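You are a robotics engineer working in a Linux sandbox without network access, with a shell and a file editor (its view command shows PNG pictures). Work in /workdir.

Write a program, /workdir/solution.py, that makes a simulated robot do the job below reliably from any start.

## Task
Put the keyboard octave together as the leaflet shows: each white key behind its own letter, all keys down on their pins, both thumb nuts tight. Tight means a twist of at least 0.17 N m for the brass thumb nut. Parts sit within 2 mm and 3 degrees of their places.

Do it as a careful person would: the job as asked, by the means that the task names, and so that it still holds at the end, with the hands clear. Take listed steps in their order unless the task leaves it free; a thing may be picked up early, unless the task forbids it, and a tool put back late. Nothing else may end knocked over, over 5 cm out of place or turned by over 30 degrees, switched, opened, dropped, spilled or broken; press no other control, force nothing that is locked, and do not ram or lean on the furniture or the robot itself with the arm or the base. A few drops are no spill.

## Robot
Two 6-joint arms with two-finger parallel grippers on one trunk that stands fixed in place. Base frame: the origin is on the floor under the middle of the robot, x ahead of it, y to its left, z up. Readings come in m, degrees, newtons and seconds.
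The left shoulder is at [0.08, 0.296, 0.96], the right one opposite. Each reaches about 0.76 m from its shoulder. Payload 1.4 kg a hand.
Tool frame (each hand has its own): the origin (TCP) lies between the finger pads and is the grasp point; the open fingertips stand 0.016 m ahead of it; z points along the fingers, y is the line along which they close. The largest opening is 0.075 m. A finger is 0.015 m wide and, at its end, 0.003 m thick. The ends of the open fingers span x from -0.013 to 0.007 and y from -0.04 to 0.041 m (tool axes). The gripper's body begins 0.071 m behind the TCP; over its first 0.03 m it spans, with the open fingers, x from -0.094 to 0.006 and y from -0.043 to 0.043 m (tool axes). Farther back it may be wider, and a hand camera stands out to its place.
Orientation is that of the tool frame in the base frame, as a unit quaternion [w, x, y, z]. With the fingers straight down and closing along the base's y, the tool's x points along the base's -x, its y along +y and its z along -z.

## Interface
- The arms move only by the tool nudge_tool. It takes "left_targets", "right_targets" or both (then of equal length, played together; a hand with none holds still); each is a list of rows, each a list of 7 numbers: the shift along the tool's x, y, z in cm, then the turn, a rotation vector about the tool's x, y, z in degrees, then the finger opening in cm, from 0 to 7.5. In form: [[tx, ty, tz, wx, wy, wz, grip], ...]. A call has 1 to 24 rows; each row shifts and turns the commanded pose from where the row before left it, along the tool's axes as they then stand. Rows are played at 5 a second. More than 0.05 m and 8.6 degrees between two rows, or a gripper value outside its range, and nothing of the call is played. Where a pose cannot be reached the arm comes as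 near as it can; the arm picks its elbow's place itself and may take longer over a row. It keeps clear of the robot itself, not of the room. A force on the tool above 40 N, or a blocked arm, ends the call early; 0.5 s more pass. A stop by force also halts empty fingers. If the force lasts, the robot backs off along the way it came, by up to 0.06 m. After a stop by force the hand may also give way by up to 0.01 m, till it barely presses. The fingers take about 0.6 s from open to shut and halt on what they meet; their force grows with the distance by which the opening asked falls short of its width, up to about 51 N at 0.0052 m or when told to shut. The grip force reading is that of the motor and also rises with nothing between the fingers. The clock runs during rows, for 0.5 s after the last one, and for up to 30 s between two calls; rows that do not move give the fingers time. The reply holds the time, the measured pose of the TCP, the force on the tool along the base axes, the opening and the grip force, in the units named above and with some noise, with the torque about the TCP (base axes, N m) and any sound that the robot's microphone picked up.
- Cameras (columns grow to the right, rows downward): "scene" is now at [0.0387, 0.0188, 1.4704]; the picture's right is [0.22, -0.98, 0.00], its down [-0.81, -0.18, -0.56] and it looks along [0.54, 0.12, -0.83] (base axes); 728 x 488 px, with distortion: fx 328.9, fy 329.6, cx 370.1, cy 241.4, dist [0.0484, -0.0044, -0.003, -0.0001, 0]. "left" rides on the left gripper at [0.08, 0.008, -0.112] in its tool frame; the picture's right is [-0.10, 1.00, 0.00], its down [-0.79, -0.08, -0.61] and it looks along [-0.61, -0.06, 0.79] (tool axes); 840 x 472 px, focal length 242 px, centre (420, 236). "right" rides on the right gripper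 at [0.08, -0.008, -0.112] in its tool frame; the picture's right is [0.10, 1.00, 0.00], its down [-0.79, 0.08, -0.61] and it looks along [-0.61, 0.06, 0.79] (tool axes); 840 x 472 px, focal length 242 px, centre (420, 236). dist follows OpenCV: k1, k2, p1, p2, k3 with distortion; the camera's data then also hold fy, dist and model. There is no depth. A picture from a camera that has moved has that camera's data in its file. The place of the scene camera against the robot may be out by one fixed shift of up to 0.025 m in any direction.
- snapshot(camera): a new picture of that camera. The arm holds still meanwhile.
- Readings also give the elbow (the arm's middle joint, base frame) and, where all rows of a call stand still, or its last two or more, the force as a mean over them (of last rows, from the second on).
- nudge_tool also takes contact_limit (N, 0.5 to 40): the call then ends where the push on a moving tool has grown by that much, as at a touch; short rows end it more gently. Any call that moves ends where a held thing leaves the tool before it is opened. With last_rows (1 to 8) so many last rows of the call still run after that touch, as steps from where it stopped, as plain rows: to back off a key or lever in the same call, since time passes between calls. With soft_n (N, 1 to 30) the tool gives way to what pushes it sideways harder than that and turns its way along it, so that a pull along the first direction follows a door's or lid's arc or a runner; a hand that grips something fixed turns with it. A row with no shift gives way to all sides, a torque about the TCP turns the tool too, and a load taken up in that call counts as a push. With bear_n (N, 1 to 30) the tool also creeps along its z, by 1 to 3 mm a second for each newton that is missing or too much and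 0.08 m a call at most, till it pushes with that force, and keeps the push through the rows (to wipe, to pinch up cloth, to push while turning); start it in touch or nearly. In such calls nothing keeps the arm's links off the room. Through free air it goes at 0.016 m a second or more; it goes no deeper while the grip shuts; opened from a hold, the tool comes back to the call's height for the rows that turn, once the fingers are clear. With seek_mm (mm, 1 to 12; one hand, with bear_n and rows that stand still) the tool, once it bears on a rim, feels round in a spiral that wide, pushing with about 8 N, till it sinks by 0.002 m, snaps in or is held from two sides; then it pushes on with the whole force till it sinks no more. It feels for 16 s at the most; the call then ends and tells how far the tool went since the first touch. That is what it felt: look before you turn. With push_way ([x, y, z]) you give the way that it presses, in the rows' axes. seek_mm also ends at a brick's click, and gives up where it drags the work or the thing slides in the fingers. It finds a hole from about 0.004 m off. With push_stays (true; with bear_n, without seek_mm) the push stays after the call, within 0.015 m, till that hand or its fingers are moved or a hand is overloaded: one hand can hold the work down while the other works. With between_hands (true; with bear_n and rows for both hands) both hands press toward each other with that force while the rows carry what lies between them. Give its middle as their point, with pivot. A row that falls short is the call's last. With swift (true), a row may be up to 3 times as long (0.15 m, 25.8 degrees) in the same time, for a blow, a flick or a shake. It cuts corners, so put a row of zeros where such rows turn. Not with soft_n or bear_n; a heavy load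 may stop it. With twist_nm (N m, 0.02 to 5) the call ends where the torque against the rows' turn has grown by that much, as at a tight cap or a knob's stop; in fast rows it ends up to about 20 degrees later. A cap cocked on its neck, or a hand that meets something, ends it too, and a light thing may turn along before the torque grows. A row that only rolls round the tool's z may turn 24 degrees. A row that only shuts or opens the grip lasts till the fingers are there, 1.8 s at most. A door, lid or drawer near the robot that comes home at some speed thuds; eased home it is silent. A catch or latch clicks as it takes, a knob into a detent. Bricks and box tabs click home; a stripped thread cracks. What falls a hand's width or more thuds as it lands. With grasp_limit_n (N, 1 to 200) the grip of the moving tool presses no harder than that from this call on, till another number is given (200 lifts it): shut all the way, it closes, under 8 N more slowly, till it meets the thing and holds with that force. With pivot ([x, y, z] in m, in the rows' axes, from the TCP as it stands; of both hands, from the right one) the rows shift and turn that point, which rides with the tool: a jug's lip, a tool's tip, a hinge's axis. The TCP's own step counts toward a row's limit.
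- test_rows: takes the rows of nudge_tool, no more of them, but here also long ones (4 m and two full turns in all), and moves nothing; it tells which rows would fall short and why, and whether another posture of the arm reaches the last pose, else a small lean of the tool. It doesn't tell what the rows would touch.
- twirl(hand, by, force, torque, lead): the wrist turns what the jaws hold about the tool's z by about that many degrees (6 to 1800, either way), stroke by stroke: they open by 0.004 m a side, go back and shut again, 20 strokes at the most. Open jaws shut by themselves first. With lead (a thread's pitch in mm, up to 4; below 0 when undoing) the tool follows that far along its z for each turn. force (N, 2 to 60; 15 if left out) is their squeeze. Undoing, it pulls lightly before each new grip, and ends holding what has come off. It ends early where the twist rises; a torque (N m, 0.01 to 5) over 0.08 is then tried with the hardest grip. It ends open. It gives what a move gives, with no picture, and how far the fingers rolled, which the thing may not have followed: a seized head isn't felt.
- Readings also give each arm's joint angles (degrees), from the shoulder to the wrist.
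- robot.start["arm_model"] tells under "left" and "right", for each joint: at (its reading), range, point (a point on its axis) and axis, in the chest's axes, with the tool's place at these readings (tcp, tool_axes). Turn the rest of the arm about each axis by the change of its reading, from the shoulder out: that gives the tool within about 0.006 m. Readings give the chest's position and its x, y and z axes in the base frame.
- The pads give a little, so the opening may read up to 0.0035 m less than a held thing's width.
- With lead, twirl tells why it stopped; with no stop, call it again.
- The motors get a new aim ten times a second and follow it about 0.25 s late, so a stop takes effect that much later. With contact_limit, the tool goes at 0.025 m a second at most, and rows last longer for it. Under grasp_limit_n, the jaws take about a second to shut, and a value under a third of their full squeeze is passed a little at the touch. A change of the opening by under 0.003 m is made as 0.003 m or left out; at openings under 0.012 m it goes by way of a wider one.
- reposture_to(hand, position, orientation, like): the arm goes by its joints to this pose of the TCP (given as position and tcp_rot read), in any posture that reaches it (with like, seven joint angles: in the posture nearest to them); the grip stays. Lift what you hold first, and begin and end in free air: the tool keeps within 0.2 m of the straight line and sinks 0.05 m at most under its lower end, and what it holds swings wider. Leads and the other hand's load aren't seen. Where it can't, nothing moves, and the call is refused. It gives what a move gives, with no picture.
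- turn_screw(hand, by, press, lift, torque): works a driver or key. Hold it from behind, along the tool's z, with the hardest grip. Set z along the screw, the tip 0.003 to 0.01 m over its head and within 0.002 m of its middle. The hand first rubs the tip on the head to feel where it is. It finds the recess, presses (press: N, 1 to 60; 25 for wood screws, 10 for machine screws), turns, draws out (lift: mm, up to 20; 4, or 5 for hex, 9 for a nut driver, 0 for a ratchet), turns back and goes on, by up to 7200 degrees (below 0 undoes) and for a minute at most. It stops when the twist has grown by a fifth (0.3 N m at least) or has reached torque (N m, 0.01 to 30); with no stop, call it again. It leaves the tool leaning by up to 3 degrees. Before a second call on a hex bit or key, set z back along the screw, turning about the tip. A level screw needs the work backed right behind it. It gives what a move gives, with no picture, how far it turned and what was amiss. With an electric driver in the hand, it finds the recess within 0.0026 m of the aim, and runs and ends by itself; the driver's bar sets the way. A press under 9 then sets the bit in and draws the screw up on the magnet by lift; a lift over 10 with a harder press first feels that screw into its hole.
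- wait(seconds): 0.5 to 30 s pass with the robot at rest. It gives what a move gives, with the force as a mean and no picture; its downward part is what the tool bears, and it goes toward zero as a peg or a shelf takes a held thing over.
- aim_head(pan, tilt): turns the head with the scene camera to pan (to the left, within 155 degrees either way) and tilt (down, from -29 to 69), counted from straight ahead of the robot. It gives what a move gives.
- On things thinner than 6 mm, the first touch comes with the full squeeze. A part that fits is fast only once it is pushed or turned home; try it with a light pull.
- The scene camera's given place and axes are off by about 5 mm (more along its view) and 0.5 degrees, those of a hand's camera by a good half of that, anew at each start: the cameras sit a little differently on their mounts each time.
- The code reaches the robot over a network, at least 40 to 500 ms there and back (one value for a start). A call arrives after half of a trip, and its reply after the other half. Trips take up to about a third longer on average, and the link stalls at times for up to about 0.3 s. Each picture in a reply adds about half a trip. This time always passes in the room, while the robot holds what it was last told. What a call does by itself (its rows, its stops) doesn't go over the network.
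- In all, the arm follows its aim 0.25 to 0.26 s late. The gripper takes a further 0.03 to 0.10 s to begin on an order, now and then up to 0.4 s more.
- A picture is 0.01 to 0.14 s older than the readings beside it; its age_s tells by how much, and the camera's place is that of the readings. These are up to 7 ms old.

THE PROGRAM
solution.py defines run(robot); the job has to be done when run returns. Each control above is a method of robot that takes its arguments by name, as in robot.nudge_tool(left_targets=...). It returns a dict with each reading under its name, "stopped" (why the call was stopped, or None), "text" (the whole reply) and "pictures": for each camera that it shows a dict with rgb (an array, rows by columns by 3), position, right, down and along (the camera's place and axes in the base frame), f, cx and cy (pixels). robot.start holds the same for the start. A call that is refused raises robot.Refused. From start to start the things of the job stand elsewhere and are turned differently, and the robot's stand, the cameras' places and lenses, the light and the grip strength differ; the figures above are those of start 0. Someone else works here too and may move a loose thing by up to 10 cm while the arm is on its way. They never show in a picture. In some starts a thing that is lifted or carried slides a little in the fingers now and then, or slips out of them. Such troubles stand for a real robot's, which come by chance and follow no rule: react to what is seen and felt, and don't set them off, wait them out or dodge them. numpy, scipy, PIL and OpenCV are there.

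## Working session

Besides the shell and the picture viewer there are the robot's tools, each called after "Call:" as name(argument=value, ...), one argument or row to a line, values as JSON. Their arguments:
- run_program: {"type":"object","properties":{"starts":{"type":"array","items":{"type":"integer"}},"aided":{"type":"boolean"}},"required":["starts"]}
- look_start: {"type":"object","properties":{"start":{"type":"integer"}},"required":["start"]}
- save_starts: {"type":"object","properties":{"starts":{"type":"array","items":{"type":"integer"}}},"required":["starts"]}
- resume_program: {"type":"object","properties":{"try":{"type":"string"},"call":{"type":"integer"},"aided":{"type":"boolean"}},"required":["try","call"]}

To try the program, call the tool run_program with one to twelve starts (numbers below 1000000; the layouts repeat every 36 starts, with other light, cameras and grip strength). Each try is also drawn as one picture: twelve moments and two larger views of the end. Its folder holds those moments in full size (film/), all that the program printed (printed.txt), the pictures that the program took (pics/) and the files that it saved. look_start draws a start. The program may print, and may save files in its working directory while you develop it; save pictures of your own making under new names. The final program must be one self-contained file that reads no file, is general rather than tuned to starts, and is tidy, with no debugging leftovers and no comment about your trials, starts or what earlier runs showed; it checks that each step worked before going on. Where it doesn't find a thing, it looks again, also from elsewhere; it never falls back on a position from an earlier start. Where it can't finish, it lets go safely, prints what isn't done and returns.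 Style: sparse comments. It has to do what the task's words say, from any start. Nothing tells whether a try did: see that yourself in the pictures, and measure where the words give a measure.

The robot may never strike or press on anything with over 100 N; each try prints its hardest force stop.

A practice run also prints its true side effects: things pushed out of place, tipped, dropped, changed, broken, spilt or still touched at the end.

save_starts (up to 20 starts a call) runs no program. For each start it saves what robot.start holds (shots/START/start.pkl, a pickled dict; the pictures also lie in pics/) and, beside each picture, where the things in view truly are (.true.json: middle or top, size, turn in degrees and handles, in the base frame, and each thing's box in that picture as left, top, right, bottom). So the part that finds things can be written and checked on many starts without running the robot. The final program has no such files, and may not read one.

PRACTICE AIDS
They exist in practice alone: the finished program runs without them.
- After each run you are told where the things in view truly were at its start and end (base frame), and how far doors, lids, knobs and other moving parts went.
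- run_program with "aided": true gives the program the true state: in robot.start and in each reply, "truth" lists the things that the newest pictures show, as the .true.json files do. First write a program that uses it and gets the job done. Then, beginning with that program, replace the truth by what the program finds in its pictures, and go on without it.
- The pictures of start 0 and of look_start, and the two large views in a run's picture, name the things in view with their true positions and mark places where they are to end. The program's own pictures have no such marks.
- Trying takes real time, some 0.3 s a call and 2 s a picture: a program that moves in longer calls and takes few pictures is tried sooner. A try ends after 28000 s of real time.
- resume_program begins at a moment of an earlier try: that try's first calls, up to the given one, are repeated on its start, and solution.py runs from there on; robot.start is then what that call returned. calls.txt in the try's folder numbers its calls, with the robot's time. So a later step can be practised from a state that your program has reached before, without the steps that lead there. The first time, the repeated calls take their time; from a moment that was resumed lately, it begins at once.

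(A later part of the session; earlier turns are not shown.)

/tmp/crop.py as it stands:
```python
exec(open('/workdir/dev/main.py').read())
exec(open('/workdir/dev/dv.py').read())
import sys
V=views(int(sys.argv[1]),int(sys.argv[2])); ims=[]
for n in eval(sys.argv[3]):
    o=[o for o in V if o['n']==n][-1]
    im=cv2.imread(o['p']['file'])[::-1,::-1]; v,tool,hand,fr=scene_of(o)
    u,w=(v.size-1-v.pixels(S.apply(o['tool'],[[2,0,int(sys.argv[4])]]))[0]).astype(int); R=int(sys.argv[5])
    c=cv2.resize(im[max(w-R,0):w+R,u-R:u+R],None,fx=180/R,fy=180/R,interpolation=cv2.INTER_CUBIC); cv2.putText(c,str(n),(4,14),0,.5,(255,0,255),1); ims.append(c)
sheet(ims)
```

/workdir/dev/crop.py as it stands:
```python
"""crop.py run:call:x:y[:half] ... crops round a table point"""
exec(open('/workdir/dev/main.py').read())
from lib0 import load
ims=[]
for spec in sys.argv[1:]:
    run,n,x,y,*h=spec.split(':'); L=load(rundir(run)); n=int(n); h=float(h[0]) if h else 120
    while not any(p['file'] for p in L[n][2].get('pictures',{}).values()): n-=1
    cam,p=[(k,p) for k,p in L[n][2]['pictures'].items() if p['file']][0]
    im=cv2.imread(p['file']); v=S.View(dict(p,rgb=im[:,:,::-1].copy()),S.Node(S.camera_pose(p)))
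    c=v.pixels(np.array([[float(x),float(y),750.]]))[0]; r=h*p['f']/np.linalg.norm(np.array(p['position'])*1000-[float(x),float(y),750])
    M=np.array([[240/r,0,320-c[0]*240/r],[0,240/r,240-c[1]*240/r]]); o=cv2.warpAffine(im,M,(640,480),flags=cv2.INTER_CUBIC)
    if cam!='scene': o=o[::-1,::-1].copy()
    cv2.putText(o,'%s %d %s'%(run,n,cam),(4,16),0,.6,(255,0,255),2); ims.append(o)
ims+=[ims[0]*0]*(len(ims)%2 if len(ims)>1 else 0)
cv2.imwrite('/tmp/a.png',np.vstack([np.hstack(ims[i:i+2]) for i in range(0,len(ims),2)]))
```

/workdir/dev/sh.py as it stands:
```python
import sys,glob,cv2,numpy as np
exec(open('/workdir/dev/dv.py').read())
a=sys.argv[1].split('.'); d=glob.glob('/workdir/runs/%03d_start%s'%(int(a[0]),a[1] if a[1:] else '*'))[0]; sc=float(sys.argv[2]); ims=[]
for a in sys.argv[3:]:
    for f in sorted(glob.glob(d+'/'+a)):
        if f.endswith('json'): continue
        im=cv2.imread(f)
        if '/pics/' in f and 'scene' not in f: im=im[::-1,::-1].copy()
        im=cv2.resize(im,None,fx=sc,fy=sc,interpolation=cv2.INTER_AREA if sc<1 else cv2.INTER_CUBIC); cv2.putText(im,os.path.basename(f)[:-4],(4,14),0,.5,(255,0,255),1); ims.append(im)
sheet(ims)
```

```bash
cd /workdir; for s in 17 20 12 15; do echo == $s; grep -A2 'PART\|PLAN\|RESULT\|FAILED\|LEANING\|OPENED\|touch_down=\|pick=\|RAISED\|STOPPED\|TEXT\|Error' runs/032_start$s/trace.txt | grep 'PART\|RESULT\|FAILED\|LEANING\|OPENED\|touch_down=\|pick=\|RAISED\|STOPPED\|TEXT\|Error\| carry ' | sed "s/'size': \[[^]]*\], //; s/'name': //; s/'centre': //; s/'foot_top_z'/z/" | cut -c1-210; done
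```

```text
== 17
  37  106  PART red dot key {'red dot key', [0.327, 0.241, 0.748], 'yaw': -100.0, 'tilt': 0, z: [0.74, 0.756]}
  37  106  carry C/0(317,247,-10)0.00 left cost 1.6 tilt 12 at [-59.   0.  11.] -> [485. 269.   0.]
  46  123   pick= open 11.6 score 1.00 in hand [-2.42 -0.07 -0.24 -0.06  0.75 -0.08]
  50  134   touch_down= [ 2.26 -1.9  -0.04 -1.28 -0.31  0.28] in hand [-2.28  0.02 -0.38 -0.12  0.64  0.06] q [-19.  57.  94.  35.  30. -19.] F [1.4 1.4 3.1]
  52  134   LEANING {'red dot key', [0.448, 0.267, 0.754], 'yaw': -90.0, 'tilt': 61, z: [0.74, 0.768]}
  54  136   OPENED {'red dot key', [0.448, 0.255, 0.748], 'yaw': -91.0, 'tilt': 0, z: [0.74, 0.756]} [2.3 3.1 3.6]
  59  148  RESULT C/3 expected [438. 279. 740.] 0 {'red dot key', [0.448, 0.255, 0.748], 'yaw': -91.0, 'tilt': 0, z: [0.74, 0.756]}
  59  148  FAILED wrong face
  61  148  PART black key {'black key', [0.304, -0.122, 0.754], 'yaw': -86.0, 'tilt': 0, z: [0.74, 0.768]}
  61  148  FAILED no plan
  63  148  PART brass thumb nut {'brass thumb nut', [0.443, -0.306, 0.747], 'yaw': -98.0, 'tilt': 0, z: [0.74, 0.754]}
  63  148  carry nut/0(433,-301,0)0.00 right cost 0.6 tilt -35 at [-0. -7.  8.] -> [ 572. -214.  -61.]
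  72  168   pick= open 22.4 score 0.96 in hand [-0.63 -0.68  2.01  0.17  2.9  -0.  ]
  78  183   touch_down= [ 1.17 -0.07 -4.22  1.15 -0.16  0.14] in hand [-0.73 -0.6   1.22  0.14  2.88 -0.  ] q [  8.  42. 113. -26.  88.   4.] F [-4.6 -1.1  1.6]
  80  183   LEANING {'brass thumb nut', [0.578, -0.218, 0.752], 'yaw': -42.0, 'tilt': 84, z: [0.738, 0.767]}
  82  186   OPENED {'brass thumb nut', [0.577, -0.223, 0.752], 'yaw': -77.0, 'tilt': 90, z: [0.735, 0.769]} [-2.8  0.6  1.3]
  87  198  RESULT nut/1 expected [ 569. -216.  740.] -75 {'brass thumb nut', [0.578, -0.225, 0.752], 'yaw': -78.0, 'tilt': 90, z: [0.735, 0.769]}
  87  198  carry nut/1(568,-216,-75)0.00 right cost 5.0 tilt 47 at [ 0. -9.  5.] -> [308. 255.   0.]
  95  214   pick= open 22.4 score 0.78 in hand [-0.54 -0.01 -0.34  0.    2.14 -0.  ]
 100  226    touch_down= [ 1.78  4.49  4.46  0.84 -0.48  0.16] in hand [-0.52 -0.01 -0.18 -0.    2.15 -0.  ] q [ 62.  55.  82.  -6.  71. -15.] F [-3.  -4.   1.3]
 103  232  carry nut/1(309,252,0)0.00 left cost 1.2 tilt 47 at [ 0. -9.  5.] -> [313. 165. -16.]
 116  262   pick= open 22.4 score 1.00 in hand [-0.14  0.    0.91 -0.03 -0.07  0.01]
 120  274   touch_down= [ 1.27  8.8   3.13  0.29 -0.18 -0.55] in hand [-0.04 -0.01  1.03  0.   -0.05  0.01] q [ 57.  49. 102.  49. 119. -50.] F [-1.6  0.6 11. ]
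 122  274   LEANING {'brass thumb nut', [0.316, 0.132, 0.756], 'yaw': -59.0, 'tilt': 172, z: [0.747, 0.766]}
 124  276   OPENED {'brass thumb nut', [0.316, 0.132, 0.747], 'yaw': -60.0, 'tilt': 180, z: [0.74, 0.754]} [-1.8  0.3 10.2]
 129  290  RESULT nut/2 expected [308. 150. 740.] -20 {'brass thumb nut', [0.316, 0.132, 0.747], 'yaw': -60.0, 'tilt': 180, z: [0.74, 0.754]}
 129  290  carry nut/2(308,149,-20)0.00 right cost 0.6 tilt 47 at [0. 0. 1.] -> [ 404. -352.    0.]
 138  309   pick= open 22.4 score 0.85 in hand [-0.07  0.03  0.53  0.02  0.18  0.  ]
 145  324   touch_down= [ 1.01  0.52 -2.84 -1.5  -0.28 -0.03] in hand [ 0.24  0.01  0.42 -0.05 -0.02  0.  ] q [ 13.  45. 111.  30. 126. -69.] F [-0.6  0.3  2.7]
 147  324   LEANING {'brass thumb nut', [0.416, -0.362, 0.753], 'yaw': -2.0, 'tilt': 98, z: [0.736, 0.769]}
 149  327   OPENED {'brass thumb nut', [0.42, -0.36, 0.752], 'yaw': 0.0, 'tilt': 90, z: [0.74, 0.764]} [-0.7  1.2  3.3]
 154  340  RESULT nut/1 expected [ 405. -347.  740.] 0 {'brass thumb nut', [0.418, -0.36, 0.752], 'yaw': 0.0, 'tilt': 90, z: [0.738, 0.766]}
 154  340  carry nut/1(404,-347,0)0.00 right cost 5.0 tilt 20 at [-4. -9. 18.] -> [ 472. -274.  -30.]
 163  355   pick= open 8.9 score 0.95 in hand [ 0.49  0.03 -0.57 -0.01  0.07 -0.02]
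 167  363    touch_down= [-1.14 -1.29 -0.16 -0.22  0.12 -0.02] in hand [ 0.56  0.06 -0.47 -0.02  0.09 -0.03] q [  2.  35. 108.  18. 101.  37.] F [-2.6  0.2  3.8]
 170  368  carry nut/1(466,-280,-30)0.00 right cost 0.6 tilt 47 at [ 0. -9.  5.] -> [ 420. -372.    0.]
 179  385   pick= open 22.4 score 0.80 in hand [ 0.71  0.02 -0.08  0.   -2.54  0.  ]
 183  396   touch_down= [ 5.14 -2.78 -3.6  -2.14 -0.4  -0.68] in hand [ 0.49 -0.04  0.06 -0.01 -2.58 -0.01] q [ 10.  50. 103.  32. 126. -69.] F [0.4 1.1 3. ]
 185  396   LEANING {'brass thumb nut', [0.438, -0.375, 0.748], 'yaw': 9.0, 'tilt': 6, z: [0.739, 0.756]}
 187  398   OPENED {'brass thumb nut', [0.439, -0.374, 0.747], 'yaw': 9.0, 'tilt': 0, z: [0.74, 0.754]} [1.6 1.5 2.8]
 192  411  RESULT nut expected [ 425. -364.  740.] 0 {'brass thumb nut', [0.439, -0.374, 0.747], 'yaw': 9.0, 'tilt': 0, z: [0.74, 0.754]}
== 20
  64  146  PART brass thumb nut {'brass thumb nut', [0.479, -0.272, 0.747], 'yaw': -84.0, 'tilt': 0, z: [0.74, 0.754]}
  64  146  carry nut/0(477,-282,0)0.00 right cost 0.8 tilt 47 at [ 0. -0.  2.] -> [ 290. -208.   12.]
  79  181   pick RAISED Mislaid('the thumb nut sits badly in the fingers')
  79  181  carry RAISED Mislaid('the thumb nut sits badly in the fingers')
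  79  181  FAILED the thumb nut sits badly in the fingers
  84  192    touch_down= [-0.24  0.89 -4.29  0.47  0.07  0.05] in hand [ 0.09 -0.02 -6.51  0.08 -0.09 -0.  ] q [  7.  28. 142. -40. 101.  13.] F [-0.6  1.4 -1.1]
  91  203  PART orange dot key {'orange dot key', [0.578, 0.36, 0.748], 'yaw': -87.0, 'tilt': 0, z: [0.74, 0.756]}
  91  203  carry D/0(573,349,3)0.00 left cost 0.8 tilt 20 at [-59.   0.  11.] -> [583. 343. -15.]
 103  223   pick= open 13.9 score 1.00 in hand [-2.    0.2  -1.3   0.11  0.52  0.17]
 107  233   touch_down= [ 2.3   1.97 -2.58  1.02  0.31  0.99] in hand [-1.9   0.27 -1.29  0.02  0.4   0.17] q [ 12.  54. 106. -21. 141. -34.] F [-1.   0.3  1.6]
 109  233   LEANING {'orange dot key', [0.544, 0.36, 0.753], 'yaw': -108.0, 'tilt': 62, z: [0.738, 0.768]}
 111  235   OPENED {'orange dot key', [0.543, 0.358, 0.752], 'yaw': -110.0, 'tilt': 69, z: [0.737, 0.768]} [-2.   0.5  2.3]
 116  247  RESULT D/1 expected [535. 346. 740.] -14 {'orange dot key', [0.544, 0.362, 0.75], 'yaw': 163.0, 'tilt': 90, z: [0.736, 0.764]}
 116  247  carry D/1(535,345,-14)0.00 left cost 1.0 tilt 12 at [-59.  -8.  13.] -> [582. 375.  -2.]
 124  261   pick= open 14.9 score 0.99 in hand [-1.09  0.08 -1.03  0.07  0.38  0.07]
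 128  270   touch_down= [ 2.56  1.88 -1.4   1.39 -0.16  0.67] in hand [-0.79  0.03 -0.88 -0.05 -0.15 -0.03] q [  9.  66.  73.  29. 149.  -3.] F [-0.7  1.8  0.6]
 130  270   LEANING {'orange dot key', [0.543, 0.383, 0.752], 'yaw': 91.0, 'tilt': 151, z: [0.739, 0.765]}
 132  272   OPENED {'orange dot key', [0.543, 0.379, 0.75], 'yaw': 91.0, 'tilt': 167, z: [0.739, 0.761]} [-1.5  1.2  1.4]
 137  284  RESULT D/2 expected [535. 362. 740.] 0 {'orange dot key', [0.543, 0.381, 0.748], 'yaw': 89.0, 'tilt': 180, z: [0.74, 0.756]}
 137  284  carry D/2(534,362,0)0.00 left cost 0.7 tilt 20 at [-59.  -0.  11.] -> [582. 341. -15.]
 151  305   pick= open 13.9 score 1.00 in hand [ 2.01 -0.05  1.41  0.03 -0.11 -0.07]
 155  314   touch_down= [ 1.8   1.57 -2.51  0.99  0.22  0.7 ] in hand [ 1.96 -0.02  1.35  0.04 -0.19 -0.03] q [ 11.  54. 107. -23. 140. -36.] F [ 0.1 -0.8  2.5]
 157  314   LEANING {'orange dot key', [0.545, 0.368, 0.753], 'yaw': 72.0, 'tilt': 119, z: [0.737, 0.769]}
 159  316   OPENED {'orange dot key', [0.544, 0.364, 0.751], 'yaw': 62.0, 'tilt': 99, z: [0.736, 0.766]} [-0.6 -0.1  1.6]
 164  328  RESULT D/3 expected [535. 346. 740.] -14 {'orange dot key', [0.544, 0.363, 0.75], 'yaw': -15.0, 'tilt': 90, z: [0.736, 0.764]}
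 164  328  carry D/3(534,346,-14)0.00 left cost 1.0 tilt 12 at [-59.   8.  13.] -> [581. 367.  -2.]
 172  342   pick= open 14.9 score 1.00 in hand [ 0.63  0.17 -0.01 -0.03  0.04  0.21]
 176  352   touch_down= [ 1.18  1.63 -1.2   1.06 -0.14  0.57] in hand [ 0.63  0.12  0.06  0.03 -0.08  0.15] q [  9.  66.  74.  28. 149.  -3.] F [-2.3  1.1  2.3]
 178  352   LEANING {'orange dot key', [0.543, 0.383, 0.752], 'yaw': -89.0, 'tilt': 29, z: [0.738, 0.766]}
 180  354   OPENED {'orange dot key', [0.543, 0.38, 0.75], 'yaw': -90.0, 'tilt': 15, z: [0.739, 0.762]} [-6.   2.6  2.5]
 185  366  RESULT D expected [533. 362. 740.] 0 {'orange dot key', [0.542, 0.381, 0.748], 'yaw': -91.0, 'tilt': 0, z: [0.74, 0.756]}
 186  366  PART cheek block {'cheek block', [0.533, -0.104, 0.751], 'yaw': -100.0, 'tilt': 0, z: [0.74, 0.761]}
 186  366  carry cheek/0(530,-114,169)0.00 right cost 0.7 tilt 20 at [-56.   0.  16.] -> [ 446. -104.  144.]
 200  389   pick= open 25.7 score 0.99 in hand [ 0.33  0.09 -1.75  0.14 -0.07  0.13]
 205  400   touch_down= [ 0.46  8.08 -4.04  0.24 -0.16 -0.53] in hand [ 0.55  0.21 -1.36  0.04 -0.21  0.2 ] q [  4.  46. 127. -49.  46.  51.] F [-0.4 -0.9 -0.4]
 207  400   LEANING {'cheek block', [0.491, -0.114, 0.759], 'yaw': -107.0, 'tilt': 60, z: [0.74, 0.779]}
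 209  402   OPENED {'cheek block', [0.49, -0.115, 0.757], 'yaw': -104.0, 'tilt': 65, z: [0.74, 0.774]} [ 0.6 -0.4 -0.2]
 214  414  RESULT cheek/3 expected [ 499. -137.  740.] 165 {'cheek block', [0.488, -0.123, 0.753], 'yaw': 74.0, 'tilt': 90, z: [0.74, 0.767]}
 214  414  carry cheek/3(499,-136,164)0.00 right cost 0.7 tilt 20 at [-56.  11.  22.] -> [448. -99. 144.]
 227  435   pick= open 20.5 score 1.00 in hand [-0.65 -0.01 -0.46  0.16  0.11 -0.02]
 231  444   touch_down= [ 1.34  8.88 -4.84  0.38 -0.17 -0.29] in hand [-0.76  0.   -0.69  0.26  0.17 -0.09] q [  4.  45. 131. -51.  46.  51.] F [ 1.1 -0.6  0.5]
 233  444   LEANING {'cheek block', [0.479, -0.11, 0.76], 'yaw': 77.0, 'tilt': 150, z: [0.742, 0.778]}
 235  446   OPENED {'cheek block', [0.479, -0.111, 0.756], 'yaw': 76.0, 'tilt': 152, z: [0.74, 0.772]} [-1.  -0.3  1. ]
 240  459  RESULT cheek/2 expected [ 499. -136.  740.] 165 {'cheek block', [0.479, -0.111, 0.756], 'yaw': 76.0, 'tilt': 152, z: [0.74, 0.772]}
 240  459  FAILED wrong face
== 12
  37  104  PART stop rail {'stop rail', [0.282, -0.01, 0.746], 'yaw': -94.0, 'tilt': 0, z: [0.74, 0.752]}
  37  104  carry rail/0(274,-4,86)0.00 right cost 5.7 tilt 12 at [-4.  0.  7.] -> [276. -56. -60.]
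  46  123   pick= open 16.8 score 0.99 in hand [ 0.68 -0.01  1.    0.01  0.09  0.19]
  51  136    touch_down= [ 0.26 -1.89 -1.29 -0.39 -0.09  0.08] in hand [ 0.91 -0.04  0.39  0.   -0.08  0.24] q [ 47.  31. 118.  36. 102. 103.] F [-0.5 -1.9  1.4]
  54  140  carry rail/0(274,-57,-59)0.00 left cost 0.7 tilt 20 at [-4.  0.  7.] -> [234. -43. -68.]
  65  164   pick= open 16.8 score 0.96 in hand [-0.67  0.01  0.42  0.09 -0.05 -0.07]
  69  174   touch_down= [ 3.88 -2.08 -0.47 -1.64 -0.59  0.41] in hand [-0.76  0.29  0.57  0.02 -0.12  0.28] q [ 41.  67.  74.  58.  28. -33.] F [ 5.4 -1.7  2.1]
  71  174   LEANING {'stop rail', [0.247, -0.051, 0.751], 'yaw': 105.0, 'tilt': 61, z: [0.74, 0.762]}
  73  177   OPENED {'stop rail', [0.248, -0.05, 0.751], 'yaw': 105.0, 'tilt': 64, z: [0.74, 0.761]} [0.4 0.5 0.6]
  78  190  RESULT rail/3 expected [243. -44. 740.] -74 {'stop rail', [0.254, -0.049, 0.749], 'yaw': 105.0, 'tilt': 90, z: [0.74, 0.758]}
  78  190  carry rail/3(243,-44,-74)0.00 right cost 1.9 tilt 5 at [ 4.  6. 13.] -> [ 376. -155.  144.]
  87  207   pick= open 10.9 score 0.99 in hand [ 0.98 -0.07  0.73  0.04 -0.36 -0.09]
  93  222   touch_down= [-1.48 -2.13 -2.54 -1.91 -0.42  0.1 ] in hand [ 0.98 -0.27  0.66 -0.21 -0.53 -0.14] q [ -6.  46. 130. -20.  32.  22.] F [-2.8  0.9  4.3]
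  95  222   LEANING {'stop rail', [0.385, -0.17, 0.75], 'yaw': -15.0, 'tilt': 152, z: [0.74, 0.759]}
  97  224   OPENED {'stop rail', [0.385, -0.171, 0.748], 'yaw': -15.0, 'tilt': 162, z: [0.74, 0.757]} [0.5 0.3 2.8]
 102  236  RESULT rail/2 expected [ 374. -165.  740.] 165 {'stop rail', [0.385, -0.171, 0.748], 'yaw': -15.0, 'tilt': 162, z: [0.74, 0.757]}
 102  236  carry rail/2(374,-164,165)0.00 right cost 1.9 tilt 28 at [ 4. -0.  7.] -> [235.  10. -94.]
 110  251   pick= open 16.8 score 0.99 in hand [-0.36  0.04  1.35 -0.02  0.16 -0.18]
 115  265   touch_down= [-4.65 -5.75  1.12 -2.24  0.87 -0.24] in hand [-0.41  0.1   1.74 -0.02 -0.01 -0.15] q [ 34.  61.  89.  52.  27. -42.] F [-1.4 -0.5  2.8]
 117  265   LEANING {'stop rail', [0.247, 0.004, 0.751], 'yaw': 74.0, 'tilt': 118, z: [0.74, 0.762]}
 119  267   OPENED {'stop rail', [0.247, 0.004, 0.751], 'yaw': 74.0, 'tilt': 117, z: [0.74, 0.761]} [ 0.9 -0.7  4.6]
 124  280  RESULT rail/1 expected [243.  13. 740.] -106 {'stop rail', [0.253, 0.002, 0.749], 'yaw': 74.0, 'tilt': 90, z: [0.74, 0.758]}
 124  280  carry rail/1(243,12,-105)0.00 left cost 1.7 tilt 28 at [-4. -6. 13.] -> [269.  52. -54.]
 134  298   pick= open 10.6 score 0.94 in hand [ 1.12 -0.1   0.19  0.03  0.05 -0.02]
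 139  310   touch_down= [ 1.94 -1.99 -1.68 -1.92 -0.57  0.53] in hand [-2.65 -0.12 -0.31 -0.02 -1.06 -0.04] q [ 23.  53. 104.  32.  25. -27.] F [1.3 0.1 2.3]
 141  310   LEANING {'stop rail', [0.285, 0.04, 0.75], 'yaw': 120.0, 'tilt': 28, z: [0.74, 0.759]}
 143  312   OPENED {'stop rail', [0.286, 0.04, 0.749], 'yaw': 120.0, 'tilt': 22, z: [0.74, 0.758]} [2.5 0.5 2.8]
 148  325  RESULT rail expected [275.  53. 740.] -59 {'stop rail', [0.288, 0.042, 0.746], 'yaw': 120.0, 'tilt': 0, z: [0.74, 0.752]}
 149  325  PART black key {'black key', [0.285, -0.245, 0.754], 'yaw': -97.0, 'tilt': 0, z: [0.74, 0.768]}
 149  325  carry black/0(277,-239,-8)0.00 right cost 8.9 tilt 5 at [-20.   0.  23.] -> [237.  16. 105.]
 157  340   pick= open 9.8 score 0.98 in hand [-0.09  0.05  0.69 -0.34 -0.18 -0.06]
 162  352    touch_down= [ 1.53  0.29  3.08  0.07 -0.25  0.07] in hand [-0.28 -0.1   0.83 -0.    0.31 -0.07] q [ 62.  35. 107.  35.  87. -48.] F [-1.5 -1.4  3.6]
 165  357  carry black/0(243,-6,105)0.00 left cost 2.9 tilt 5 at [-26.   0.  23.] -> [ 301. -152.    0.]
 176  382   pick= open 9.8 score 0.96 in hand [ 0.83  0.08  0.14  0.09 -0.24 -0.14]
 178  389    TEXT left hand out of reach, approached as far as the arm can: row 12 (row 12: the arm would meet the robot's body; short by 0.009 m and 1.0 degrees)
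 179  390   touch_down RAISED Stopped('the left arm stopped (out of reach)')
 179  390  carry RAISED Stopped('the left arm stopped (out of reach)')
 179  390  FAILED the left arm stopped (out of reach)
 185  405    touch_down= [ 0.77  0.75 -0.06  0.05 -0.18  0.19] in hand [ 0.95  0.05  0.53  0.05 -0.54 -0.16] q [ 62.  37. 102.  33.  88. -12.] F [-0.3  0.   1.9]
 192  418  PART yellow dot key {'yellow dot key', [0.312, 0.31, 0.748], 'yaw': -102.0, 'tilt': 0, z: [0.74, 0.756]}
 192  418  carry E/0(305,316,-12)0.00 left cost 2.0 tilt 5 at [-59.   0.  11.] -> [550. 246. -14.]
 200  432   pick= open 11.8 score 0.99 in hand [ 1.39 -0.1   1.02  0.01  0.06 -0.04]
 205  444   touch_down= [ 2.88  2.29  1.13  0.69 -0.31 -0.15] in hand [ 1.31  0.17  1.1  -0.05  0.18  0.07] q [ 28.  70.  64.  54. 149.  17.] F [0.6 0.  2.9]
 207  444   LEANING {'yellow dot key', [0.508, 0.248, 0.754], 'yaw': -105.0, 'tilt': 61, z: [0.74, 0.768]}
 209  446   OPENED {'yellow dot key', [0.509, 0.253, 0.753], 'yaw': -105.0, 'tilt': 39, z: [0.74, 0.767]} [ 0.  -0.8  4.5]
 214  458  RESULT E/1 expected [503. 248. 740.] -15 {'yellow dot key', [0.509, 0.253, 0.753], 'yaw': -105.0, 'tilt': 39, z: [0.74, 0.767]}
 214  458  FAILED wrong face
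== 15
  48  127   pick= open 16.8 score 1.00 in hand [ 1.5   0.15  0.93 -0.09 -0.82  0.3 ]
  93  207  PART teal dot key {'teal dot key', [0.652, 0.302, 0.748], 'yaw': -92.0, 'tilt': 0, z: [0.74, 0.756]}
  93  207  carry G/0(656,314,-3)0.00 left cost 1.4 tilt 28 at [-59.   0.  11.] -> [677. 284.   2.]
 103  238   pick= open 10.9 score 0.99 in hand [-0.31  0.13 -0.7   0.05  0.01  0.04]
 107  249   touch_down= [ 2.61 -1.15 -0.49 -0.65 -0.04 -0.73] in hand [-0.04  0.07 -0.75  0.08 -0.12  0.03] q [-15.  75.  57.  18.  30.  21.] F [7.6 3.8 1.2]
 109  249   LEANING {'teal dot key', [0.626, 0.277, 0.753], 'yaw': -87.0, 'tilt': 61, z: [0.738, 0.768]}
 111  251   OPENED {'teal dot key', [0.626, 0.279, 0.751], 'yaw': -77.0, 'tilt': 81, z: [0.736, 0.766]} [ 0.6 -0.4  0. ]
 116  264  RESULT G/3 expected [631. 295. 740.] 0 {'teal dot key', [0.626, 0.28, 0.75], 'yaw': 1.0, 'tilt': 90, z: [0.736, 0.764]}
 116  264  carry G/3(630,295,0)0.00 left cost 1.9 tilt 28 at [-59.   8.  10.] -> [678. 280.   2.]
 127  284   pick= open 14.9 score 1.00 in hand [-0.14 -0.04  0.64 -0.1   0.29 -0.08]
 131  295   touch_down= [ 2.4  -1.16 -0.41 -0.42 -0.03 -0.54] in hand [ 0.86 -0.19  0.24 -0.24  0.03  0.01] q [-15.  73.  63.  11.  31.  23.] F [-3.9 -1.6  2.1]
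 133  295   LEANING {'teal dot key', [0.625, 0.277, 0.752], 'yaw': 90.0, 'tilt': 150, z: [0.739, 0.765]}
 135  297   OPENED {'teal dot key', [0.625, 0.278, 0.751], 'yaw': 88.0, 'tilt': 161, z: [0.739, 0.763]} [-0.6  0.6  0.6]
 140  310  RESULT G/2 expected [631. 295. 740.] 0 {'teal dot key', [0.625, 0.278, 0.748], 'yaw': 90.0, 'tilt': 180, z: [0.74, 0.756]}
 140  310  carry G/2(630,295,0)0.00 left cost 1.2 tilt 28 at [-59.  -0.  11.] -> [629. 382.  57.]
 151  330   pick= open 10.9 score 1.00 in hand [ 1.28 -0.03  1.2   0.   -0.2  -0.03]
 156  342   touch_down= [ 3.68 -5.17 -4.02 -1.63 -0.28 -1.09] in hand [ 1.61 -0.13  1.37  0.02 -0.41 -0.09] q [ -9.  53. 122. -58.  83.  75.] F [-0.4  0.   0.7]
 158  342   LEANING {'teal dot key', [0.601, 0.323, 0.753], 'yaw': 155.0, 'tilt': 119, z: [0.736, 0.769]}
 160  344   OPENED {'teal dot key', [0.599, 0.324, 0.751], 'yaw': 163.0, 'tilt': 107, z: [0.734, 0.769]} [ 0.1  0.1 -0.7]
 165  357  RESULT G/1 expected [603. 345. 740.] 60 {'teal dot key', [0.597, 0.326, 0.749], 'yaw': -119.0, 'tilt': 90, z: [0.733, 0.765]}
 165  357  carry G/1(603,344,59)0.00 left cost 2.2 tilt 28 at [-59.  -8.  12.] -> [677. 291.   3.]
 174  374   pick= open 14.9 score 0.99 in hand [ 0.17  0.05 -0.03 -0.19 -0.22  0.02]
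 178  385   touch_down= [ 2.36 -1.54 -1.17 -0.57  0.03 -1.02] in hand [ 0.32 -0.17 -0.38 -0.08 -0.02 -0.07] q [-15.  71.  66.   7.  32.  25.] F [1.9 0.9 1.1]
 180  385   LEANING {'teal dot key', [0.624, 0.274, 0.752], 'yaw': -91.0, 'tilt': 29, z: [0.738, 0.766]}
 182  388   OPENED {'teal dot key', [0.624, 0.276, 0.75], 'yaw': -91.0, 'tilt': 15, z: [0.738, 0.762]} [2.1 2.3 1.2]
 187  401  RESULT G expected [631. 295. 740.] -1 {'teal dot key', [0.624, 0.274, 0.748], 'yaw': -89.0, 'tilt': 0, z: [0.74, 0.756]}
 188  401  PART cheek block {'cheek block', [0.558, -0.327, 0.751], 'yaw': -91.0, 'tilt': 0, z: [0.74, 0.761]}
 188  401  carry cheek/0(561,-314,-1)0.00 right cost 1.0 tilt 20 at [-64.   0.  16.] -> [ 691. -167.  -14.]
 199  420   pick= open 25.7 score 0.98 in hand [-0.34  0.31 -0.44 -0.08  0.22  0.23]
 203  431   touch_down= [ 1.37  1.39 -2.12  0.81  0.34  0.16] in hand [-0.81  0.22 -0.2   0.04  0.41  0.26] q [ -4.  65.  81. -16.  42.  44.] F [-1.6 -0.7  2.5]
 205  431   LEANING {'cheek block', [0.628, -0.173, 0.757], 'yaw': -105.0, 'tilt': 62, z: [0.74, 0.774]}
 207  434   OPENED {'cheek block', [0.628, -0.175, 0.757], 'yaw': -105.0, 'tilt': 65, z: [0.74, 0.774]} [ 1.1 -0.5  1.2]
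 212  447  RESULT cheek/1 expected [ 630. -166.  740.] -15 {'cheek block', [0.626, -0.183, 0.753], 'yaw': -108.0, 'tilt': 90, z: [0.74, 0.767]}
 212  447  carry cheek/1(630,-166,-14)0.00 right cost 1.2 tilt 28 at [-64. -11.  22.] -> [ 654. -260.   27.]
 223  467   pick= open 20.5 score 1.00 in hand [-0.94 -0.08 -0.63 -0.14  0.18 -0.05]
 228  480   touch_down= [ 1.64 -2.26 -2.62 -1.3   0.25 -0.49] in hand [-1.19 -0.17 -0.49 -0.38  0.29 -0.08] q [ 16.  56. 108. -42. 129. -52.] F [-0.6  0.4  1.3]
 230  480   LEANING {'cheek block', [0.6, -0.303, 0.756], 'yaw': -60.0, 'tilt': 28, z: [0.74, 0.772]}
 232  482   OPENED {'cheek block', [0.598, -0.3, 0.754], 'yaw': -61.0, 'tilt': 16, z: [0.74, 0.768]} [-1.1 -0.6  1.6]
 237  496  RESULT cheek expected [ 599. -282.  740.] 30 {'cheek block', [0.597, -0.3, 0.751], 'yaw': -60.0, 'tilt': 0, z: [0.74, 0.761]}
 238  496  PART brass thumb nut {'brass thumb nut', [0.579, -0.239, 0.747], 'yaw': -53.0, 'tilt': 0, z: [0.74, 0.754]}
 238  496  carry nut/0(588,-217,0)0.00 right cost 1.8 tilt 47 at [ 0. -0.  2.] -> [ 424. -319. -117.]
 247  515   pick= open 22.4 score 0.95 in hand [-0.08  0.04 -0.25  0.01 -0.65  0.  ]
 252  527   touch_down= [ 0.46  0.85  0.4  -0.01  0.02  0.3 ] in hand [-0.13  0.06 -0.26 -0.01 -0.71 -0.  ] q [  18.   35.  135.   -1.  123. -106.] F [-7.2 -0.1 14.9]
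 254  527   LEANING {'brass thumb nut', [0.411, -0.333, 0.753], 'yaw': 20.0, 'tilt': 82, z: [0.736, 0.771]}
 256  530   OPENED {'brass thumb nut', [0.407, -0.334, 0.752], 'yaw': 31.0, 'tilt': 90, z: [0.737, 0.766]} [-0.3 -0.9  0.1]
 261  544  RESULT nut/1 expected [ 419. -312.  740.] -150 {'brass thumb nut', [0.408, -0.333, 0.752], 'yaw': 31.0, 'tilt': 90, z: [0.737, 0.767]}
 261  544  carry nut/1(419,-312,-149)0.00 right cost 1.1 tilt 47 at [ 0. -9.  5.] -> [ 395. -303.  110.]
 269  560   pick= open 22.1 score 0.79 in hand [ 0.1  -0.02  0.59 -0.01  0.16  0.02]
 274  572   touch_down= [-2.31  1.17 -4.48 -1.89 -0.13  0.13] in hand [ 0.    0.    0.55 -0.01  0.14 -0.01] q [-33.  36. 139.  -2.  53.  98.] F [ 0.4 -1.3  2.4]
 276  572   LEANING {'brass thumb nut', [0.382, -0.333, 0.748], 'yaw': -113.0, 'tilt': 5, z: [0.739, 0.756]}
 278  575   OPENED {'brass thumb nut', [0.382, -0.333, 0.747], 'yaw': -114.0, 'tilt': 0, z: [0.74, 0.754]} [0.2 0.9 0.9]
 282  584  RESULT nut expected [ 393. -310.  740.] 140 {'brass thumb nut', [0.382, -0.333, 0.747], 'yaw': -113.0, 'tilt': 0, z: [0.74, 0.754]}
 283  584  PART black key {'black key', [0.469, -0.232, 0.754], 'yaw': -85.0, 'tilt': 0, z: [0.74, 0.768]}
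 283  584  carry black/0(471,-218,5)0.00 right cost 5.5 tilt 5 at [-59.   0.  23.] -> [672.  81. -13.]
 292  602   pick= open 9.9 score 0.94 in hand [ 0.21  0.25 -0.75 -0.02  0.1  -0.06]
 296  613   touch_down= [ 1.98  6.02 -0.92  1.36  0.23  1.07] in hand [-0.33  0.15 -0.23  0.05  0.74 -0.1 ] q [ 19.  83.  54. -22.  43.  66.] F [-4.6 -1.7  2.1]
 298  613   LEANING {'black key', [0.642, 0.059, 0.751], 'yaw': -101.0, 'tilt': 72, z: [0.74, 0.763]}
 300  616   OPENED {'black key', [0.641, 0.058, 0.748], 'yaw': -104.0, 'tilt': 82, z: [0.74, 0.756]} [-0.4 -0.5 -0.3]
 305  631  RESULT black/1 expected [647.  74. 740.] -14 {'black key', [0.641, 0.057, 0.746], 'yaw': 76.0, 'tilt': 90, z: [0.74, 0.752]}
 305  631  carry black/1(646,74,-14)0.00 left cost 10.5 tilt 28 at [-59. -14.   8.] -> [762. 225.  78.]
 316  652   pick= open 27.1 score 0.88 in hand [ 4.17  0.08  4.52  0.07 -0.48  0.14]
 321  665   touch_down= [-3.52 -8.96 -3.37 -2.25  0.38  0.89] in hand [ 4.12  0.08  4.62  0.02 -0.43  0.09] q [ 21.  85.  52. -22. 137. 101.] F [-2.8  1.8  1.7]
 323  665   LEANING {'black key', [0.757, 0.18, 0.757], 'yaw': 0.0, 'tilt': 19, z: [0.741, 0.773]}
 325  667   OPENED {'black key', [0.766, 0.18, 0.754], 'yaw': 0.0, 'tilt': 50, z: [0.74, 0.768]} [-0.7  0.6  0.4]
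 330  682  RESULT black expected [762. 196. 740.] 90 {'black key', [0.765, 0.18, 0.754], 'yaw': 1.0, 'tilt': 49, z: [0.74, 0.768]}
 330  682  FAILED wrong face
```

```bash
cd /workdir; python dev/crop.py 32.20:240:479:-111:110 32.12:102:385:-171:130 32.12:214:509:253:110 32.15:330:765:180:110 32.17:52:448:267:160 32.12:207:508:248:160
```

```text
(no output)
```

View /tmp/a.png

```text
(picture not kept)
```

```bash
cd /workdir; for s in 19 14 18; do echo == $s; grep 'TRIAL' runs/032_start$s/trace.txt | awk '{if($4=="off"){print "off"}else{k=$4" "$5" v"$7; a[k]=a[k]" "($9=="True"?$11:"X")}} END{for(k in a) print k":"a[k]}' | sort; grep 'RAISED\|STOPPED' runs/032_start$s/trace.txt | cut -c1-160; done
```

```text
== 19
cheek right v0: 0 X X X X X 0 0 2 0
cheek right v1: X X X X X 0 X 0 0 0
cheek right v2: X X X X X 0 3 0 0 0
off
rail right v0: 4 4 4 X
rail right v1: 2 0 2
rail right v2: 1 2 X
 938 1836    STOPPED stopped in row 3 (right hand): the force on the tool passed its limit at 40 N (the readings are from after the stop); the commanded pose is
 939 1837   seat RAISED Stopped('the right arm stopped (stopped in row 3 (right hand): the force on the tool passed its limit at 40 N (the readings are from aft
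 939 1837  carry RAISED Stopped('the right arm stopped (stopped in row 3 (right hand): the force on the tool passed its limit at 40 N (the readings are from aft
== 14
cheek right v0: 4 1 0 0 0 0 0 X 0 X
cheek right v1: 4 0 0 0 X 0 0 0 1 0
cheek right v2: 0 0 1 0 2 0 0 0 0 1
rail right v0: X 2
rail right v1: 3 0
rail right v2: 3 0
 619 1284   seat RAISED Trouble("the right arm can't reach along its way")
 619 1284  carry RAISED Trouble("the right arm can't reach along its way")
== 18
cheek left v0: 0 X X X X
cheek left v1: 3 X 0 X X
cheek left v2: 3 1 1 0 X
cheek right v0: X 3 3 X 0
cheek right v1: 4 0 1 4 0
cheek right v2: 1 4 1 2 1
rail left v0: 2 X 0 0 4
rail left v1: 1 0 0 2 2
rail left v2: 0 0 2 X 0
  91  215   pick RAISED Mislaid('the cheek block sits badly in the fingers')
  91  215  carry RAISED Mislaid('the cheek block sits badly in the fingers')
 120  283   pick RAISED Mislaid('the cheek block is not between the fingers')
 120  283  carry RAISED Mislaid('the cheek block is not between the fingers')
```

```bash
cd /workdir; grep -n 'carry \|thread\|TRIAL' runs/032_start19/trace.txt | head -22 | cut -c1-150; awk '/ seat $/{f=1} f{print; n++} n>42{exit}' runs/032_start19/trace.txt | cut -c1-150; python dev/sh.py 32.12 0.55 d0104_locate.jpg d0106_locate.jpg
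```

```text
16:  84  228  carry cheek(526,-289,175)0.32 right cost 0.7 tilt 28 at [-33.   0.  13.] -> None
20:  94  256   thread cheek
48: 201  388    TRIAL cheek right variant 0 ok True rounds 0
58: 220  428    TRIAL cheek right variant 1 ok False rounds 4
68: 243  487    TRIAL cheek right variant 2 ok False rounds 4
75: 255  514    TRIAL cheek right variant 0 ok False rounds 4
85: 273  551    TRIAL cheek right variant 1 ok False rounds 4
94: 293  606    TRIAL cheek right variant 2 ok False rounds 4
102: 308  635    TRIAL cheek right variant 0 ok False rounds 4
111: 324  670    TRIAL cheek right variant 1 ok False rounds 4
120: 344  729    TRIAL cheek right variant 2 ok False rounds 4
128: 359  762    TRIAL cheek right variant 0 ok False rounds 4
138: 378  805    TRIAL cheek right variant 1 ok False rounds 4
148: 401  864    TRIAL cheek right variant 2 ok False rounds 4
156: 416  893    TRIAL cheek right variant 0 ok False rounds 4
166: 435  933    TRIAL cheek right variant 1 ok False rounds 4
176: 458  990    TRIAL cheek right variant 2 ok False rounds 4
226: 552 1165  carry cheek(583,-355,9)0.58 right cost 0.6 tilt 28 at [-33.   0.  13.] -> None
230: 566 1184   thread cheek
248: 602 1250    TRIAL cheek right variant 0 ok False rounds 4
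254: 608 1255    TRIAL cheek right variant 1 ok True rounds 0
260: 614 1261    TRIAL cheek right variant 2 ok True rounds 0
 194  380   seat 
 196  382    sight= [ 0.71  1.02 40.85  0.1  -0.04 -0.05] fr 0.81 held 0.99 [-1.42  0.94 -0.76]
 199  386    sight= [ 0.21  0.83 38.09 -0.02  0.2  -0.1 ] fr 0.81 held 0.98 [-1.49  1.   -0.73]
 201  388    sight= [ 0.59  0.6  30.85  0.17 -0.18 -0.13] fr 0.81 held 0.99 [-1.52  0.99 -0.71]
 201  388    TRIAL cheek right variant 0 ok True rounds 0
 203  391    sight= [-0.29 -0.03 33.56 -0.09  0.17 -0.15] fr 0.81 held 0.96 [-1.55  1.02 -0.71]
 206  394    sight= [-0.1  -2.11 35.02  0.05 -0.05  0.26] fr 0.78 held 0.99 [-1.53  1.02 -0.72]
 206  394    work_down 28.3
 208  397     sight= [ 0.11 -1.38 34.18  0.01  0.03  0.21] fr 0.80 held 0.98 [-1.41  0.98 -0.8 ]
 211  405     sight= [ 0.22 -0.55 34.2  -0.12 -0.13  0.29] fr 0.77 held 0.98 [-1.28  1.02 -1.  ]
 214  413     sight= [ 0.08 -0.38 34.22  0.16  0.11  0.41] fr 0.78 held 0.97 [-1.3   1.04 -1.02]
 217  421     sight= [-0.17 -0.46 34.55 -0.23 -0.28  0.23] fr 0.79 held 0.99 [-1.32  1.07 -1.01]
 220  428     sight= [ 0.11 -0.44 34.2   0.14  0.11  0.38] fr 0.79 held 0.98 [-1.33  1.09 -1.03]
 220  428    work_down= False
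 220  428    TRIAL cheek right variant 1 ok False rounds 4
 222  430    sight= [ 0.23 -0.91 36.36  0.14  0.08 -0.11] fr 0.79 held 0.99 [-1.22  1.04 -1.09]
 225  433    sight= [-0.06 -0.39 40.61  0.2   0.31 -0.01] fr 0.78 held 0.99 [-1.34  1.08 -1.02]
 225  433    work_down 28.3
 227  436     sight= [ 0.02 -0.49 34.28 -0.19 -0.05 -0.02] fr 0.79 held 0.98 [-1.29  1.07 -1.07]
 231  449     sight= [ 0.05 -0.45 34.22 -0.13  0.11  0.17] fr 0.78 held 0.98 [-1.29  1.11 -1.11]
 235  462     sight= [-0.03 -0.54 34.31 -0.27  0.07  0.19] fr 0.78 held 0.99 [-1.38  1.16 -1.12]
 239  474     sight= [ 0.21 -0.51 34.15 -0.37 -0.02  0.12] fr 0.77 held 0.99 [-1.26  1.21 -1.26]
 243  487     sight= [ 0.07 -0.45 34.19 -0.28 -0.1   0.44] fr 0.80 held 0.96 [-1.23  1.22 -1.35]
 243  487    work_down= False
 243  487    TRIAL cheek right variant 2 ok False rounds 4
 245  490    sight= [ 0.1  -0.39 35.85 -0.1   0.   -0.14] fr 0.78 held 0.97 [-1.26  1.21 -1.33]
 247  492    sight= [-0.1  -0.32 34.41 -0.03 -0.15 -0.06] fr 0.80 held 0.99 [-1.22  1.3  -1.44]
 249  497    sight= [ 0.25 -0.52 34.1   0.22  0.18  0.17] fr 0.76 held 0.99 [-1.24  1.32 -1.45]
 251  502    sight= [ 0.2  -0.42 34.24 -0.27 -0.37 -0.18] fr 0.77 held 0.99 [-1.12  1.28 -1.52]
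 253  508    sight= [ 0.59  0.87 33.62  0.17  0.35  0.01] fr 0.81 held 0.99 [-1.1   1.27 -1.55]
 255  514    sight= [ 0.37 -0.41 34.04  0.59  0.12  0.34] fr 0.78 held 0.98 [-1.1   1.31 -1.54]
 255  514    TRIAL cheek right variant 0 ok False rounds 4
 257  516    sight= [ 0.06 -0.31 38.27  0.18 -0.09  0.05] fr 0.80 held 0.98 [-1.1   1.3  -1.54]
 259  517    sight= [ 0.06 -0.3  38.4   0.19 -0.13  0.07] fr 0.81 held 0.98 [-1.03  1.3  -1.6 ]
 259  517    work_down 28.3
 261  520     sight= [ 0.09 -0.32 34.37  0.05 -0.34  0.03] fr 0.81 held 0.98 [-0.97  1.32 -1.69]
 264  528     sight= [ 0.15  0.63 34.44  0.09  0.08 -0.19] fr 0.80 held 0.98 [-1.01  1.39 -1.71]
 267  536     sight= [-0.01 -0.48 34.43 -0.25 -0.69  0.46] fr 0.81 held 0.98 [-1.09  1.46 -1.7 ]
 270  543     sight= [ 0.05 -0.31 34.36  0.01 -0.26  0.02] fr 0.81 held 0.99 [-1.03  1.44 -1.77]
 273  551     sight= [-0.03 -0.33 34.43  0.01 -0.18  0.26] fr 0.80 held 0.97 [-1.05  1.45 -1.77]
 273  551    work_down= False
 273  551    TRIAL cheek right variant 1 ok False rounds 4
 275  553    sight= [-0.04 -0.33 37.98 -0.06 -0.01  0.23] fr 0.81 held 0.98 [-1.11  1.49 -1.74]
```

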